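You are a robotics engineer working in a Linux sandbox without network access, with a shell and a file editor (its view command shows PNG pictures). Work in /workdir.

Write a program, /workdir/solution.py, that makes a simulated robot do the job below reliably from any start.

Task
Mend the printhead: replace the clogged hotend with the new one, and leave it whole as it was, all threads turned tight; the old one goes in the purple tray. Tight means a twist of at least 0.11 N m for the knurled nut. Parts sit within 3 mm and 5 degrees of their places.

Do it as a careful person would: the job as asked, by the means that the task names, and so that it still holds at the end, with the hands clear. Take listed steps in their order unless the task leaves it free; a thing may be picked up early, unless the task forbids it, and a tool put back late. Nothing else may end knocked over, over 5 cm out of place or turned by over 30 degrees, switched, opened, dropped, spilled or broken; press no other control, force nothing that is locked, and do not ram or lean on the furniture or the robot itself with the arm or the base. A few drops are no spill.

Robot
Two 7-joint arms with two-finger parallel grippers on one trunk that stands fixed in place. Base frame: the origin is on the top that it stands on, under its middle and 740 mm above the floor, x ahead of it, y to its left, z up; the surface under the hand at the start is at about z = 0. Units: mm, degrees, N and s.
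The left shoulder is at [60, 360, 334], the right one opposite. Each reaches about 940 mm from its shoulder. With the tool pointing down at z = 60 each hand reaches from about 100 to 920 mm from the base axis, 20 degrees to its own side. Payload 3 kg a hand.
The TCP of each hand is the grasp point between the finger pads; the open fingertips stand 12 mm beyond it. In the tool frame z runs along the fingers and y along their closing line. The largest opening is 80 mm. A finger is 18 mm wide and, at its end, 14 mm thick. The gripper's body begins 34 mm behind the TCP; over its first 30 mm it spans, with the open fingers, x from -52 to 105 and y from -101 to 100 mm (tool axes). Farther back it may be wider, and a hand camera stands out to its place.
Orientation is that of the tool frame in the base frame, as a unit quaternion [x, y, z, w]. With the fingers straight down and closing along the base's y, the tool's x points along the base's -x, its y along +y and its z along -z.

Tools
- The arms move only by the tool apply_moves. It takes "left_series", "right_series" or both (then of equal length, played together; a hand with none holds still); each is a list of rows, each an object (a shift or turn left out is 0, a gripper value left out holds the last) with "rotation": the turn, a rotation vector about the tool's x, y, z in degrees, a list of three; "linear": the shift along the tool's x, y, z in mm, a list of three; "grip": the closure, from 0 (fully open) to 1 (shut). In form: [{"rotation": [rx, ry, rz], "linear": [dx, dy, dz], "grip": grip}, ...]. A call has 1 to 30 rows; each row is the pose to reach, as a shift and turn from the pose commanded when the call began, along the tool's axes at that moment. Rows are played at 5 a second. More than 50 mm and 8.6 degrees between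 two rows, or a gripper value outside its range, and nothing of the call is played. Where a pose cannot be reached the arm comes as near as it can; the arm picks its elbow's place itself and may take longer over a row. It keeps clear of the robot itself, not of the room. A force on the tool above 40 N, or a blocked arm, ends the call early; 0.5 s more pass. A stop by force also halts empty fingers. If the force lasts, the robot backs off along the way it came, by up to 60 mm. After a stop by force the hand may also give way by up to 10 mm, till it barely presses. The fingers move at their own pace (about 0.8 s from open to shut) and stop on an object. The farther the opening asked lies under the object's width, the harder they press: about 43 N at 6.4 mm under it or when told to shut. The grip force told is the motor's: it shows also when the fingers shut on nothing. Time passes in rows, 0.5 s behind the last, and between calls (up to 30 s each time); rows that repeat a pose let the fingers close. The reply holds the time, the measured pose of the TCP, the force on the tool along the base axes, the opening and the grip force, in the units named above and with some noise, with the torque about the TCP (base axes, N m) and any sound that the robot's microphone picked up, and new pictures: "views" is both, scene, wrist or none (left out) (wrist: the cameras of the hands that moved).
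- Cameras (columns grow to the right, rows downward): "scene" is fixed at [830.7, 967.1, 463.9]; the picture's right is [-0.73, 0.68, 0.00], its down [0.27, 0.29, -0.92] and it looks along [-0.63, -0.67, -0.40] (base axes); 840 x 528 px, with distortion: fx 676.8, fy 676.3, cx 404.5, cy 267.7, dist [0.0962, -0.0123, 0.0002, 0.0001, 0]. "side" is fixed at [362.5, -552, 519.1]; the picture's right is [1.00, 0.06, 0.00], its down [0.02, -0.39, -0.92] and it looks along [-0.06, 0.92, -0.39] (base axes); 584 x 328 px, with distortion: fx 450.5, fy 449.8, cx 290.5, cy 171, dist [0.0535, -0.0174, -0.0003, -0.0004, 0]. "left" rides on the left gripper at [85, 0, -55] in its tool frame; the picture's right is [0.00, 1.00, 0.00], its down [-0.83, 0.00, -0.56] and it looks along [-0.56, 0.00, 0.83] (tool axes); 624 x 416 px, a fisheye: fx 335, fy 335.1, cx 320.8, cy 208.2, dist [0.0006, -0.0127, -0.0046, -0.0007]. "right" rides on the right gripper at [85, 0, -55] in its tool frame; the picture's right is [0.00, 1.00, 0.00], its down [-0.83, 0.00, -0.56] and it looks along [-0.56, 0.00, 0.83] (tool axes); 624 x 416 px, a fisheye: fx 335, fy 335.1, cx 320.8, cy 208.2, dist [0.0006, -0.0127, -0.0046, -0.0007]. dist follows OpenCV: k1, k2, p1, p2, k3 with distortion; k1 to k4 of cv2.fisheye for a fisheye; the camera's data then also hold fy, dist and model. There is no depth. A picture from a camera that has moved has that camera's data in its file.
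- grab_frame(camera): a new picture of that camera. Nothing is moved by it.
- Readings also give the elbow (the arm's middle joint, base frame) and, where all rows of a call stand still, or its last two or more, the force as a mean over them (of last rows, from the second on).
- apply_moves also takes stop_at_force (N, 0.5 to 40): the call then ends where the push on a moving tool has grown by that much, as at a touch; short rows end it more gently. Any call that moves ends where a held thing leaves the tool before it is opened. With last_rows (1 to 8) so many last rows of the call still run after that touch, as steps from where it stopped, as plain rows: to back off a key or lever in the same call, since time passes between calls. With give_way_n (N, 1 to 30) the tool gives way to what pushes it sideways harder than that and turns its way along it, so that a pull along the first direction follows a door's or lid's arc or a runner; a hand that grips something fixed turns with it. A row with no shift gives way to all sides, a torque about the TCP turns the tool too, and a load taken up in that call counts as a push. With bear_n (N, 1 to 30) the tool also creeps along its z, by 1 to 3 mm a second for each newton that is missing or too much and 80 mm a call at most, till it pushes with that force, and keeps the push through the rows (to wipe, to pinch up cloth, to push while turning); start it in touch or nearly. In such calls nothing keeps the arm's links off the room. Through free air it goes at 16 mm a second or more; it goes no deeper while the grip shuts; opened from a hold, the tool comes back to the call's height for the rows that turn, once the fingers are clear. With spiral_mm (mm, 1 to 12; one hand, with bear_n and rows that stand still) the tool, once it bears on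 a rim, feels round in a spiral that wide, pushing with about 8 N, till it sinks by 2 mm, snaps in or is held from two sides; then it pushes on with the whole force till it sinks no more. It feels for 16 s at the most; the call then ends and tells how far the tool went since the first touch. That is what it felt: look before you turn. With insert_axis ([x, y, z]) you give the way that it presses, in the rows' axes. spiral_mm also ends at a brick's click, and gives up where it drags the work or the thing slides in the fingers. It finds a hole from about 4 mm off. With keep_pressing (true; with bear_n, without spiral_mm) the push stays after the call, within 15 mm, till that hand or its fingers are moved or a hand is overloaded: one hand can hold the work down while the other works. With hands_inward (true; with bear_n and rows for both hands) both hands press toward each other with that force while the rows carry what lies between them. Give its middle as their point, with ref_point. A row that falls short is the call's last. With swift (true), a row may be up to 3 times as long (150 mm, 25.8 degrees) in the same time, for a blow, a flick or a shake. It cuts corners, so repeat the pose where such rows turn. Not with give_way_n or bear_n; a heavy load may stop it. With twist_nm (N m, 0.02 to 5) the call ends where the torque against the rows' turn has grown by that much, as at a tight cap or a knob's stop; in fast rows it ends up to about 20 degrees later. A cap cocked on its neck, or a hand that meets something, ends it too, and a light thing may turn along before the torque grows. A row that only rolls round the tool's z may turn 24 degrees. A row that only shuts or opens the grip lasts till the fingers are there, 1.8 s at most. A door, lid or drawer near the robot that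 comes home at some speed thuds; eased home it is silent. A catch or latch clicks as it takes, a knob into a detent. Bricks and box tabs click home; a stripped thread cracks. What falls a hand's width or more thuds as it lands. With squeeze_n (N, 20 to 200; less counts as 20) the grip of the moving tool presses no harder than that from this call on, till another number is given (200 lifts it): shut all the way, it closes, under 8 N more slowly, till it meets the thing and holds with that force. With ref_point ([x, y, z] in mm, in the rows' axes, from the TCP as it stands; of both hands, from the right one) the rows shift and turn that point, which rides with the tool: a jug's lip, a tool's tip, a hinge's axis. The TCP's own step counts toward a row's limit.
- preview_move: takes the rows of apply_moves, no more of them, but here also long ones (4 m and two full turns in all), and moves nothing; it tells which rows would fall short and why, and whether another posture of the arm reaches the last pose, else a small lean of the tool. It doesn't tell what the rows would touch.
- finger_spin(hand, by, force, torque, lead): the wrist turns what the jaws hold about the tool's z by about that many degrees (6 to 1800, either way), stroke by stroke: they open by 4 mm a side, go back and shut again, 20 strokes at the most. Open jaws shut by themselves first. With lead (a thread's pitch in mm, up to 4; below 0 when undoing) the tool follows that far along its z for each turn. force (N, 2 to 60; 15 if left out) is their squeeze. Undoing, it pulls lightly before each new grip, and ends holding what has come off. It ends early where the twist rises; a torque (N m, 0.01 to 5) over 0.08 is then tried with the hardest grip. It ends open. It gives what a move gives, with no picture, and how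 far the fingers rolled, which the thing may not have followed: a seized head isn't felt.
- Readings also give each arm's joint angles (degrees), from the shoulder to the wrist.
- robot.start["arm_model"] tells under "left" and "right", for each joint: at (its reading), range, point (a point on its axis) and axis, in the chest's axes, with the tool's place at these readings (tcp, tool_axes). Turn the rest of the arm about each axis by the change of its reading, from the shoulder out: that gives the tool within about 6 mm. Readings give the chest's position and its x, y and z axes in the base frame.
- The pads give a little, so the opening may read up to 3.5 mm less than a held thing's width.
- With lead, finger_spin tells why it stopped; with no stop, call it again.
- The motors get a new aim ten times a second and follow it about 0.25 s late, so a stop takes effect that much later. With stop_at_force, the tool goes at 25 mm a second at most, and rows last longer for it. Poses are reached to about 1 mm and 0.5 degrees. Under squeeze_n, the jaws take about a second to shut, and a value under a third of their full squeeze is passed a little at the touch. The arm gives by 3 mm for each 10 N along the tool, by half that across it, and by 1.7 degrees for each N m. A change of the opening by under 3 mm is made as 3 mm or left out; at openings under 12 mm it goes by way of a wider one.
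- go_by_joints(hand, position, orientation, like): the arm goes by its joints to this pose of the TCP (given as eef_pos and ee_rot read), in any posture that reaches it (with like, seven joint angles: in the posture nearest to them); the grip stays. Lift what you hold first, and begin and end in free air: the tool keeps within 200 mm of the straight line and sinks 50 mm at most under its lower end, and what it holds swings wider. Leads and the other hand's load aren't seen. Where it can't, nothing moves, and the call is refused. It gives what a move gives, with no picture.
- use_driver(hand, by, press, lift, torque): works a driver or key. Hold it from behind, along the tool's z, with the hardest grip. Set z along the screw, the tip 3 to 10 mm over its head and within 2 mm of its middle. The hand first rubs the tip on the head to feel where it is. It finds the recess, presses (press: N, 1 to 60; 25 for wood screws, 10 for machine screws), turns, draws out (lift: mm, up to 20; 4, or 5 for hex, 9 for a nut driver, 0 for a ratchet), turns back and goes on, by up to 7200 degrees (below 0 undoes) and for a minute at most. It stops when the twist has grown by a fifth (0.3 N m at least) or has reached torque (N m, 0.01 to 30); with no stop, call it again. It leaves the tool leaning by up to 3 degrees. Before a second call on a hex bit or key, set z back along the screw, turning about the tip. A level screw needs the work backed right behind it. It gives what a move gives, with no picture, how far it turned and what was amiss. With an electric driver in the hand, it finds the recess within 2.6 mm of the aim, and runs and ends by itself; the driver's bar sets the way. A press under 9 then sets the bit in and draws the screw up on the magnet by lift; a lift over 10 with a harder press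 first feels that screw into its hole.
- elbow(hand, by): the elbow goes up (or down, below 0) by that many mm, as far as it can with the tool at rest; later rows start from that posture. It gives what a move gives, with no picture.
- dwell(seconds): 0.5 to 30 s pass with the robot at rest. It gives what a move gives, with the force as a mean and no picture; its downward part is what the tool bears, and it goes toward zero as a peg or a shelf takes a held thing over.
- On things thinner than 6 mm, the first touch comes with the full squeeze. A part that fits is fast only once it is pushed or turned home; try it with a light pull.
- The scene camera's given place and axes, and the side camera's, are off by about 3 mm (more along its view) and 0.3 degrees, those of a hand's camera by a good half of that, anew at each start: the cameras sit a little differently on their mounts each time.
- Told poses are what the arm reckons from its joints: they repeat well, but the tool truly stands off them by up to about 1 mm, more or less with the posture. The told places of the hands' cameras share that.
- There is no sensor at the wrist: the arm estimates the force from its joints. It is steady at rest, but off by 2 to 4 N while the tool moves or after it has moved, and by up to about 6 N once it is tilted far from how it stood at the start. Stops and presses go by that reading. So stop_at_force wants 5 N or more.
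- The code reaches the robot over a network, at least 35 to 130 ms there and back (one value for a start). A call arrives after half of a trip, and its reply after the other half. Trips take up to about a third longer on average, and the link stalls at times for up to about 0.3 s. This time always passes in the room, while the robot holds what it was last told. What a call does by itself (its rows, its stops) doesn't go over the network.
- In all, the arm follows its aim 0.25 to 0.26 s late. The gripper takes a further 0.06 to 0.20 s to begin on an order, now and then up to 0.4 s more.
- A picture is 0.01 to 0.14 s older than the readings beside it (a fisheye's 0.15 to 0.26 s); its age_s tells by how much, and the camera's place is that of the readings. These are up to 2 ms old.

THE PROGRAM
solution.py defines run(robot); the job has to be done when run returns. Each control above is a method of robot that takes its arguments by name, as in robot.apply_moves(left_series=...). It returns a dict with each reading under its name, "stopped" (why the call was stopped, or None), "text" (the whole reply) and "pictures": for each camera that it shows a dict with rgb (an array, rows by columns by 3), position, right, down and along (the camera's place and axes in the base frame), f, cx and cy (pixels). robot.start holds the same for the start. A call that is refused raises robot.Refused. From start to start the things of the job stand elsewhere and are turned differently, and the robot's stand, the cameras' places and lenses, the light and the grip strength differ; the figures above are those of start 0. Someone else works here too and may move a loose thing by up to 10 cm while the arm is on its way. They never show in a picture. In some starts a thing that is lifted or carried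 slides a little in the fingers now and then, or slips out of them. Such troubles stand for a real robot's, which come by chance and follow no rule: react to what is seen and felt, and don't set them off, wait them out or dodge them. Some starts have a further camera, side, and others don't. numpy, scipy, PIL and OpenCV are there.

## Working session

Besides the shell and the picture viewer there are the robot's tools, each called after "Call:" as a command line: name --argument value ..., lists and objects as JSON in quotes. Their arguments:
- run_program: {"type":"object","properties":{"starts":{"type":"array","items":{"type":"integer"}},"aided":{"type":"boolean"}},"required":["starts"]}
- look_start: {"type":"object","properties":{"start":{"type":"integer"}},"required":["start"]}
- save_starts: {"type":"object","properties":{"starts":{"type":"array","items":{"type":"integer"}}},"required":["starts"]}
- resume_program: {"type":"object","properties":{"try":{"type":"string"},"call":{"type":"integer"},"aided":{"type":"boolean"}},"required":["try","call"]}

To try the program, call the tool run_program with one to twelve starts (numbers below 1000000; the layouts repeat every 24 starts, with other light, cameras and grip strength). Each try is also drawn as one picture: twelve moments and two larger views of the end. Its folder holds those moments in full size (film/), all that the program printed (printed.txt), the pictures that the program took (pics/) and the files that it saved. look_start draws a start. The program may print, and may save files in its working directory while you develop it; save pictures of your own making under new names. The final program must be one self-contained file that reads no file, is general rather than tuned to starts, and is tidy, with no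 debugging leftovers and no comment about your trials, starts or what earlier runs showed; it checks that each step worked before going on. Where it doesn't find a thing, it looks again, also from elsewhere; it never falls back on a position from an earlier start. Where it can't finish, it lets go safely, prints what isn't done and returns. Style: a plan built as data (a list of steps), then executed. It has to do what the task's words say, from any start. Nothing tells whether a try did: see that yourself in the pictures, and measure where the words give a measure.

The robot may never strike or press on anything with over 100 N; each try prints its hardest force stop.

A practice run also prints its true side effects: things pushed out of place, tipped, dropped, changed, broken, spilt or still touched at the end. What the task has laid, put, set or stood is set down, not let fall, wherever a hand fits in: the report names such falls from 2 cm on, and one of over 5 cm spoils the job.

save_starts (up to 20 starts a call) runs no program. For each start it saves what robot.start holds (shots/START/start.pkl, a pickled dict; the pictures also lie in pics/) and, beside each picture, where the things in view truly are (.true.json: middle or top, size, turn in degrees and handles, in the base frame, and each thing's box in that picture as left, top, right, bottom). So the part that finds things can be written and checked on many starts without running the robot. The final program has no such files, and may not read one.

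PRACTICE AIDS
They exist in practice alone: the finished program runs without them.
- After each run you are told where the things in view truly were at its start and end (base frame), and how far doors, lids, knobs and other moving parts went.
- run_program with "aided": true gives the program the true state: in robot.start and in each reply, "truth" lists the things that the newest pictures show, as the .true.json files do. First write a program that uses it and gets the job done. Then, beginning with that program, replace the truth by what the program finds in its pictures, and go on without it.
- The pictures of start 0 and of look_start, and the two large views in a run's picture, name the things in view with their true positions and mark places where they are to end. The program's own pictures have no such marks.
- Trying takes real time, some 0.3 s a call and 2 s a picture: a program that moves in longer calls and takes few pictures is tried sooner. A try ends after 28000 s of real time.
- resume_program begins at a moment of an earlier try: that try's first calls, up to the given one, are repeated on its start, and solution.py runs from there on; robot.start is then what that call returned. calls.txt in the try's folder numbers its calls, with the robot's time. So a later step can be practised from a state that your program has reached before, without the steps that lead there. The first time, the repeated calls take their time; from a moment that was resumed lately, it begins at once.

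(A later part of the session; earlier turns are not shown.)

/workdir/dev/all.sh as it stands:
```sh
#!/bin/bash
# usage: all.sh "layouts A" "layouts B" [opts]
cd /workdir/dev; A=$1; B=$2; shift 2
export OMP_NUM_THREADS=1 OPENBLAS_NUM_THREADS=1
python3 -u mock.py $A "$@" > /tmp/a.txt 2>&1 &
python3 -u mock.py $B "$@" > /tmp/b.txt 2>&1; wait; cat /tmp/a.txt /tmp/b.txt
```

```bash
cd /workdir; cat src/f_room.py src/h_planner.py; (dev/all.sh "5 9" "14 6" slip=0.15 tip=1 move=2 | tail -30)
```

```text
# ---------------------------------------------------------------------------------------- room

def stand():
    """The arms' columns and the mast between them."""
    solids = [post(None, 46, 0, 90), box(None, 85, -32, 32, 85, 125, x=-20),
              Solid(None, 18, 18, 18, 0, 700, pose(0, 3, 100, ry=-10.3), '')]
    for y in (-360, 360):
        solids += [box(None, 113, y - 92, y + 92, 0, 40, x=20, corner=75), post(None, 82, 0, 230, 60, y),
                   post(None, 97, 70, 150, 60, y)]
    return Shape(solids)


def easel(xs, shares, ahead=0):
    """Points on the leaning board of a leaflet's easel, or in front of it."""
    return np.array([(x, 146 * share - 96 - ahead, 265 * share) for x in xs for share in shares])


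def disc(radius):
    return cv2.getStructuringElement(cv2.MORPH_ELLIPSE, (2 * radius + 1, 2 * radius + 1))


class Room:
    """What stands on the table, apart from the things of the job, and where its top is bare."""

    LOW, HIGH, CELL, FINE, TALLEST, CLUTTER = np.array([-260, -960, 0]), np.array([1060, 960, 480]), 12, 4, 280, 45

    def __init__(self):
        self.stand = stand()
        self.columns = [post(None, 60, 0, 340, 60, y) for y in (-360, 360)]
        axes = (np.arange(low, high, self.CELL) for low, high in zip(self.LOW, (*self.HIGH[:2], self.TALLEST)))
        self.voxels = np.stack(np.meshgrid(*axes, indexing='ij'), -1).astype(np.float32) + self.CELL / 2
        self.votes = np.zeros((3, *self.voxels.shape[:3]), np.float32)
        self.top = ground(self.LOW, self.HIGH, self.FINE)
        self.bare = self.inland = np.zeros(self.top.shape[:2])
        self.fill(np.full(self.voxels.shape[:2], self.TALLEST))

    def fill(self, heights):
        free = heights[..., None] < np.arange(self.CELL / 2, self.HIGH[2], self.CELL)
        self.heights, self.field = heights, (ndimage.distance_transform_edt(free) - .5) * self.CELL

    def add(self, view, solids):
        """Carve away the space in front of the table tops and of the known `solids`; returns where wood shows."""
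        red, green, bright = np.moveaxis(cv2.GaussianBlur(view.tones, (0, 0), .8), 2, 0)
        wood = (np.abs(red) < .075) & (green > -.1) & (green < .2) & (bright > -1.1)
        grey = (np.abs(red + .21) < .045) & (np.abs(green + .35) < .065) & (bright > -.45)
        card = (np.abs(red + .11) < .06) & (np.abs(green + .19) < .1) & ((bright > -.35) | (green > -.16))
        wood, grey, card = (cv2.morphologyEx(mask.astype(np.uint8), cv2.MORPH_OPEN, disc(radius))
                            for mask, radius in ((wood, 2), (grey, 4), (card, 1)))
        empty = cv2.erode(wood | grey, disc(1)) | cv2.dilate(view.silhouette(solids), disc(4))
        telling = empty | (1 - cv2.dilate(view.silhouette(self.stand.solids + self.columns), disc(8)))
        telling[view.clear == 0] = 0
        layers = np.dstack([empty, telling, cv2.morphologyEx(card, cv2.MORPH_CLOSE, disc(12))]) * telling[..., None]
        pixels = view.project(self.voxels).reshape(len(self.voxels), -1, 2).astype(np.float32)
        votes = cv2.remap(layers, pixels, None, cv2.INTER_NEAREST).reshape(self.voxels.shape)
        self.votes += np.moveaxis(votes, 3, 0)
        return view.spread_out(wood.astype(np.float32), self.top)

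    def with_easels(self, tall, tables):
        """The `tall` voxels, put right by the shape of the easels that stand on the `tables`."""
        def mean(layers, points):
            cells = np.rint(points / self.CELL + [24, 24, -.5]).astype(int)
            return sum(layers[k, i:i + len(feet), j:j + feet.shape[1]] for i, j, k in cells) / len(points)

        (empty, looks, cards), feet = self.votes, self.voxels[:, :, 0, :2]
        along, up, yaws = np.linspace(-200, 200, 9), np.linspace(.05, .95, 7), range(0, 360, 3)
        on = np.r_[easel(along, up), easel((-200, 200), up), [(x, y, 5) for x in along for y in (0, 85)]]
        beside = np.r_[easel((-228, 228), up), easel(along[::2], up, 30), [(x, 114, 5) for x in along[::2]],
                       [(x, y, 5) for x in (-228, 228) for y in (-40, 20, 80)]]
        card, free = (np.pad(np.moveaxis(layers, 2, 0), ((0, 0), (24, 24), (24, 24))).copy()
                      for layers in (1.5 * (cards - 2 * empty) / (looks + 1), np.minimum(empty, 1)))
        scores = np.array([mean(card, carry(pose(rz=yaw), on)) + mean(free, carry(pose(rz=yaw), beside))
                           for yaw in yaws]) * tables
        possible = (empty < 2) | (2 * empty <= looks)
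        for _ in range(2):
            k, i, j = np.unravel_index(scores.argmax(), scores.shape)
            x, y, z = np.moveaxis(carry(inv(pose(*feet[i, j], rz=yaws[k])), self.voxels), 3, 0)
            ahead = 146 * z / 265 - 96 - y
            if scores.max() > 1.15:
                tall = tall & ~((np.abs(x) < 260) & (y > -180) & (ahead > 18))
            if scores.max() > 1:
                tall = tall | (possible & (np.abs(x) < 210) & (y < 56) & (ahead < 0))
            scores[:, norm(feet - feet[i, j], axis=2) < 200] = 0
        return tall

    def learn(self, views, things):
        """Add the free space that these views show; low clutter counts, and tall cards that stand on a table."""
        solids = [solid.placed(thing.place) for thing in things for solid in thing.bulk.solids
                  if not (thing.holder or thing.lost)]
        wood, weight = np.array([self.add(view, solids) for view in views]).swapaxes(0, 1)
        shown = (wood * weight).sum(0) > .6 * weight.sum(0) + 1e-12
        self.bare = ndimage.distance_transform_edt(shown | (self.bare > 0)) * self.FINE
        closed = cv2.morphologyEx((self.bare > 8).astype(np.uint8), cv2.MORPH_CLOSE, disc(20))
        self.inland = ndimage.distance_transform_edt(ndimage.binary_fill_holes(closed)) * self.FINE
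        corners = cv2.convexHull(np.argwhere(self.bare > 40)[:, ::-1] * self.FINE // self.CELL)
        (empty, looks, cards), heights = self.votes, self.voxels[..., 2]
        feet = self.voxels[:, :, 0]
        other_tops = ndimage.binary_opening((empty[..., 0] > 0) & (self.bare_radius(feet) == 0), disc(10))
        tables = cv2.fillConvexPoly(cv2.dilate(other_tops.astype(np.uint8), disc(3)), corners, 1)
        solid = (empty == 0) & (looks > 0)
        by_the_mast = (self.voxels[..., 0] < 110) & (np.abs(self.voxels[..., 1]) < 300)
        card = ndimage.binary_opening(solid & (cards > .55 * looks) & ~by_the_mast, np.ones((2, 2, 2)))
        labels = ndimage.label(card)[0]
        tall = (labels > 0) & np.isin(labels, labels[..., 0][tables > 0])
        unseen = (empty == 0) & (looks < 2) & (heights > 2 * self.CLUTTER)
        tall = self.with_easels(ndimage.binary_propagation(tall, np.ones((1, 1, 3)), tall | unseen), tables)
        clear = (self.bare_radius(feet) > 16) | (Shape(solids).distance(feet) < 24)
        self.fill(np.minimum(((tall | (solid & (heights < self.CLUTTER))) * heights).max(2) * ~clear, self.heights))

    def distance(self, points):
        index = np.moveaxis((points - self.LOW) / self.CELL - .5, -1, 0)
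        return ndimage.map_coordinates(self.field, index, order=1, mode='nearest')

    def look_up(self, chart, points):
        index = np.moveaxis((points[..., :2] - self.LOW[:2]) / self.FINE, -1, 0)
        return ndimage.map_coordinates(chart, index, order=1)

    def bare_radius(self, points):
        return self.look_up(self.bare, points)

    def from_edge(self, points):
        return self.look_up(self.inland, points)


# ------------------------------------------------------------------------------------- planner

Reach = namedtuple('Reach', 'cost joints', defaults=(np.inf, None))

MARGIN, NARROW = 25, 8  # the free space that is wanted round the arm, and the least that will do
SHYNESS = 14  # the robot keeps its own parts this far apart
OVER_STUDS = 132  # the lowest TCP height at which a held part clears the head
CARRYING = 175  # the TCP height under which a load is carried, where there is such a way


def cheapest(options, price, patience=60):
    """The (cost, option) with the lowest cost; an option is a tuple that begins with a cost of its own."""
    best = np.inf, None
    for option in sorted(options, key=lambda option: option[0]):
        if option[0] >= best[0] or patience == 0:
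            break
        cost = option[0] + price(*option[1:])
        patience -= bool(np.isfinite(cost))
        best = min(best, (cost, option), key=lambda pair: pair[0])
    return best


class Planner:
    """Chooses postures and ways that keep an arm off the room, the things and the robot itself."""

    def __init__(self, things, arms):
        self.things, self.room, self.random = things, Room(), np.random.default_rng(0)
        self.blocked = []  # poses that the tool did not get to
        self.idle = {arm.hand: skeleton(other.hand, other.rest[None])[1][0, :10] for arm, other in zip(arms, arms[::-1])}

    def gaps(self, arm, balls, touching=(), grounded=0):
        """The least free space round sets of balls; the last `grounded` of each may touch the table."""
        points, radii = balls[..., :3], balls[..., 3]
        floor = np.minimum(points[..., 2], self.room.distance(points) + np.interp(points[..., 2], (50, 100), (2, -6)))
        floor[..., floor.shape[-1] - grounded:] = np.inf
        free, low = np.minimum(floor, self.room.stand.distance(points) - SHYNESS), points[..., 2] - radii < 150
        for thing in self.things:
            if low.any() and not (thing.holder or thing.lost or thing in touching):
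                free[low] = np.minimum(free[low], thing.distance(points[low]))
        return np.minimum(free - radii, ball_gaps(balls, self.idle[arm.hand]) - SHYNESS).min(-1)

    def arm_gaps(self, arm, joints, hand):
        """For rows of joint angles: the balls of the `hand`, and the free space round the rest of the arm."""
        tools, balls = skeleton(arm.hand, joints)
        hands = np.tile(hand, (len(joints), 1, 1))
        hands[..., :3] = hand[:, :3] @ tools[:, :3, :3].swapaxes(1, 2) + tools[:, None, :3, 3]
        own = ball_gaps(np.concatenate([hands, balls[:, FOLDING:]], 1), balls[:, :TRUNK]).min(-1) - SHYNESS
        return hands, np.minimum(own, self.gaps(arm, balls[:, TRUNK:]))

    def priced(self, arm, tool, opening, touching=()):
        """The postures that reach a pose, and how awkward each is; infinitely so if it touches something."""
        hand = hand_balls(opening)
        gap = self.gaps(arm, np.c_[carry(tool, hand[:, :3]), hand[:, 3]], touching, 4)
        joints = postures(arm.hand, tool) if gap > 0 else np.zeros((0, 7))
        joints = thinned(joints[np.abs(joints[:, 2]) < 110], 16)
        if not len(joints):
            return joints, np.zeros(0)
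        gaps = np.minimum(self.arm_gaps(arm, joints, hand)[1], gap)
        failures = sum(np.abs(joints - tried).max(1) < 20 for tried in arm.awkward)
        costs = strain(joints) + 5 * np.maximum(1 - gaps / (MARGIN + 5), 0) ** 2 + 4 * failures
        return joints, np.where(gaps > 0, costs, np.inf)

    def reach(self, arm, tool, opening, touching=(), lowest=70):
        """The best posture over a pose, at least `lowest` high, from which the tool can go straight down to it."""
        best = Reach()
        joints, costs = self.priced(arm, tool, opening, touching)
        failures = sum(norm(motion(tool, tried)) < 10 for tried in self.blocked)
        for height, fine in ((45, 0), (75, 3), (105, 1.2), (OVER_STUDS, .6), (155, 0)):
            if np.isfinite(costs).any() and height >= tool[2, 3] - 5:
                above, prices = self.priced(arm, raised(tool, height - tool[2, 3]), opening, touching)
                jumps = norm(above[:, None] - joints, axis=2)
                smooth = jumps.min(1) < 40
                joints, costs = above[smooth], np.maximum(prices, costs[jumps.argmin(1)])[smooth]
                swings = np.abs(joints - arm.joints).max(1, initial=0)
                totals = costs + fine + 3 * failures + swings / (150 if arm.load else 400)
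                if height >= lowest and totals.min(initial=np.inf) < best.cost:
                    best = Reach(totals.min(), joints[totals.argmin()])
        return best

    def sweep(self, arm, joints, touching=()):
        """The free space round the whole arm and its load, for rows of joint angles."""
        hand = hand_balls(arm.opening)
        if arm.load:
            solid = arm.load.bulk.solids[0]
            rim = carry(solid.frame, np.c_[solid.rim[4::9], np.full(8, solid.bottom)])
            hand = np.r_[hand, np.c_[carry(arm.load.offset, rim), np.zeros(8)]]
        hands, gaps = self.arm_gaps(arm, joints, hand)
        return np.minimum(gaps, self.gaps(arm, hands, touching))

    def exposure(self, arm, joints):
        """For rows of joint angles: how high a load is, and on the same scale how near the table's edge."""
        points = skeleton(arm.hand, joints)[0][:, :3, 3]
        return np.c_[points[:, 2], 400 - 3 * self.room.from_edge(points)] * bool(arm.load)

    def targets(self, arm, ends, trees):
        """Postures to grow the trees towards: low ones for a load, the plain ways round, then ever more at random."""
        axes = np.eye(7)
        own = axes[0] + axes[6]
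        high = outlook(arm.hand, 0, 450, 450) * (1 - own)
        yield ends[1]
        for spread in np.linspace(0, 30, 200 if arm.load else 0):
            joints = self.random.normal(ends[0] + self.random.uniform(.1, .9) * (ends[1] - ends[0]), spread)
            yield lowered(arm.hand, joints, self.random.uniform(OVER_STUDS, CARRYING))
        for lift in (10, 22, 45):
            yield from (joints - lift * axes[1] for joints in (*ends, ends.mean(0)))
        for count in range(500):
            tree = trees[count % 2]
            joints = tree[self.random.integers(len(tree))][-1]
            yield joints * own + high if count % 5 == 0 else joints + self.random.normal(0, 14, 7)

    def route(self, arm, goal):
        """A roomy way to a posture, found by growing a tree of ways from each end; None if there is none."""
        def advance(start, end):
            joints = np.linspace(start, end, int(np.abs(end - start).max() / 2) + 2)
            wanted = np.minimum((end_gaps + np.abs(joints[:, None] - ends).max(2) / 2).min(1), margin) - 3
            free = (self.sweep(arm, joints) > wanted) & (self.exposure(arm, joints) < ceiling).all(1)
            for refused in arm.refused:
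                free &= np.abs(joints - refused).max(1) > 3
            return end if free.all() else joints[int(.7 * free.argmin())]

        ends, trees = np.array([arm.joints, goal]), ([[arm.joints]], [[goal]])
        end_gaps, end_exposure = self.sweep(arm, ends), self.exposure(arm, ends).max(0)
        for count, target in enumerate(self.targets(arm, ends, trees)):
            margin, target = np.interp(count, (100, 400), (MARGIN, NARROW)), np.clip(target, LOWEST + 4, HIGHEST - 4)
            ceiling = np.maximum(end_exposure + 15, np.interp(count, (80, 200, 400), (CARRYING, 280, 900)))
            for tree in trees[::(-1) ** count]:
                branch = min(tree, key=lambda way: norm(way[-1] - target))
                target = advance(branch[-1], target)
                tree.append(branch + [target])
            if trees[0][-1][-1] is trees[1][-1][-1]:
                break
        else:
            return None
        rest, way = trees[0][-1][1:] + trees[1][-1][-2::-1], [arm.joints]
        while rest:
            skip = next((k for k in range(len(rest) - 1, 0, -1) if advance(way[-1], rest[k]) is rest[k]), 0)
            way, rest = way + [rest[skip]], rest[skip + 1:]
        return way[1:]

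    def spots(self, thing, near, arms):
        """Bare places on the table for a thing, as (cost, pose): near a point, and handy for these arms."""
        points = ground(near[:2] - 600, near[:2] + 600, 24).reshape(-1, 3)
        bare = self.room.bare_radius(points)
        space = np.min([bare] + [other.distance(points + 5 * UP) - 10 for other in self.things
                                 if other is not thing and not (other.holder or other.lost)], axis=0)
        costs = norm(points[:, :2] - near[:2], axis=1) / 150 + np.maximum(thing.radius + 35 - space, 0) / 20
        costs += np.maximum(160 - points[:, 0], 0) / 40 + np.maximum(100 - bare, 0) / 50
        costs += np.maximum(150 - self.room.distance(points + 200 * UP), 0) / 60
        costs += np.maximum(150 - self.room.from_edge(points), 0) / 60
        for arm in arms:
            away = norm((points - MIRROR[arm.hand] * SHOULDER)[:, :2], axis=1)
            costs += np.maximum(np.abs(away - 540) - 200, 0) / 30
            space[np.abs(away - 500) > 290] = 0
        return [(cost, pose(*point)) for cost, point, free in zip(costs, points, space) if free > thing.radius + 20]

    def can_slide(self, thing, goal):
        """Whether there is bare table all along a thing's straight way to a pose."""
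        solid = thing.bulk.solids[0]
        sole = carry(solid.frame, ground(-solid.core - 15, solid.core + 20, 10, 5))
        points = np.array([carry(place, sole) for place in line(thing.place, goal, 20)])
        points = points[thing.distance(points) > 25]
        others = [other for other in self.things if other is not thing and not (other.holder or other.lost)]
        return np.min([self.room.bare_radius(points)] + [other.distance(points) for other in others], initial=1) > 0

    def viewpoints(self, arm, target):
        """Postures that look down on the surroundings of a point, from different sides; the best first."""
        found = []
        for yaw in range(0, 360, 60):
            options = [(abs(lean) / 20, pose(*target[:2], rz=yaw) @ pose(ry=180 + lean) @ pose(42, 0, -230))
                       for lean in (0, -15, 15, -30, 30)]
            cost, option = cheapest(options, lambda tool: self.priced(arm, tool, 80)[1].min(initial=np.inf))
            if option:
                joints, costs = self.priced(arm, option[1], 80)
                found.append((cost, joints[costs.argmin()]))
        return sorted(found, key=lambda pair: pair[0])


5 OK  ['right'] sim 700 calls 376 swings 59 pics 59 strokes 42 cpu 73 max 14 leaflet 45 carried s [12.5  0.   0.3] top 161 slid 
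      Trying to put in the new hotend: the new hotend is not where it was x1
9 OK  ['right'] sim 701 calls 375 swings 58 pics 59 strokes 42 cpu 67 max 12 leaflet 35 carried s [13.6  0.   0.3] top 161 slid 
      Trying to put in the new hotend: the new hotend is not where it was x1
14 OK  ['right'] sim 707 calls 374 swings 57 pics 59 strokes 42 cpu 66 max 14 leaflet 41 carried s [15.5  0.   0.8] top 162 slid 
      Trying to put in the new hotend: the new hotend is not where it was x1
6 OK  ['right'] sim 1458 calls 847 swings 274 pics 115 strokes 83 cpu 479 max 333 leaflet 18 carried s [63.9  0.   0. ] top 178 slid 
      Trying to undo the rear nut: the rear nut slipped out of the fingers x1
      Trying to take off the neck clamp: the clamp slipped out of the fingers x1
      Trying to put in the new hotend: the right hand does not get down to the new hotend x1
      Trying to put in the new hotend: the new hotend slipped out of the fingers x1
      Trying to turn the rear nut tight: the rear nut slipped out of the fingers x5
```

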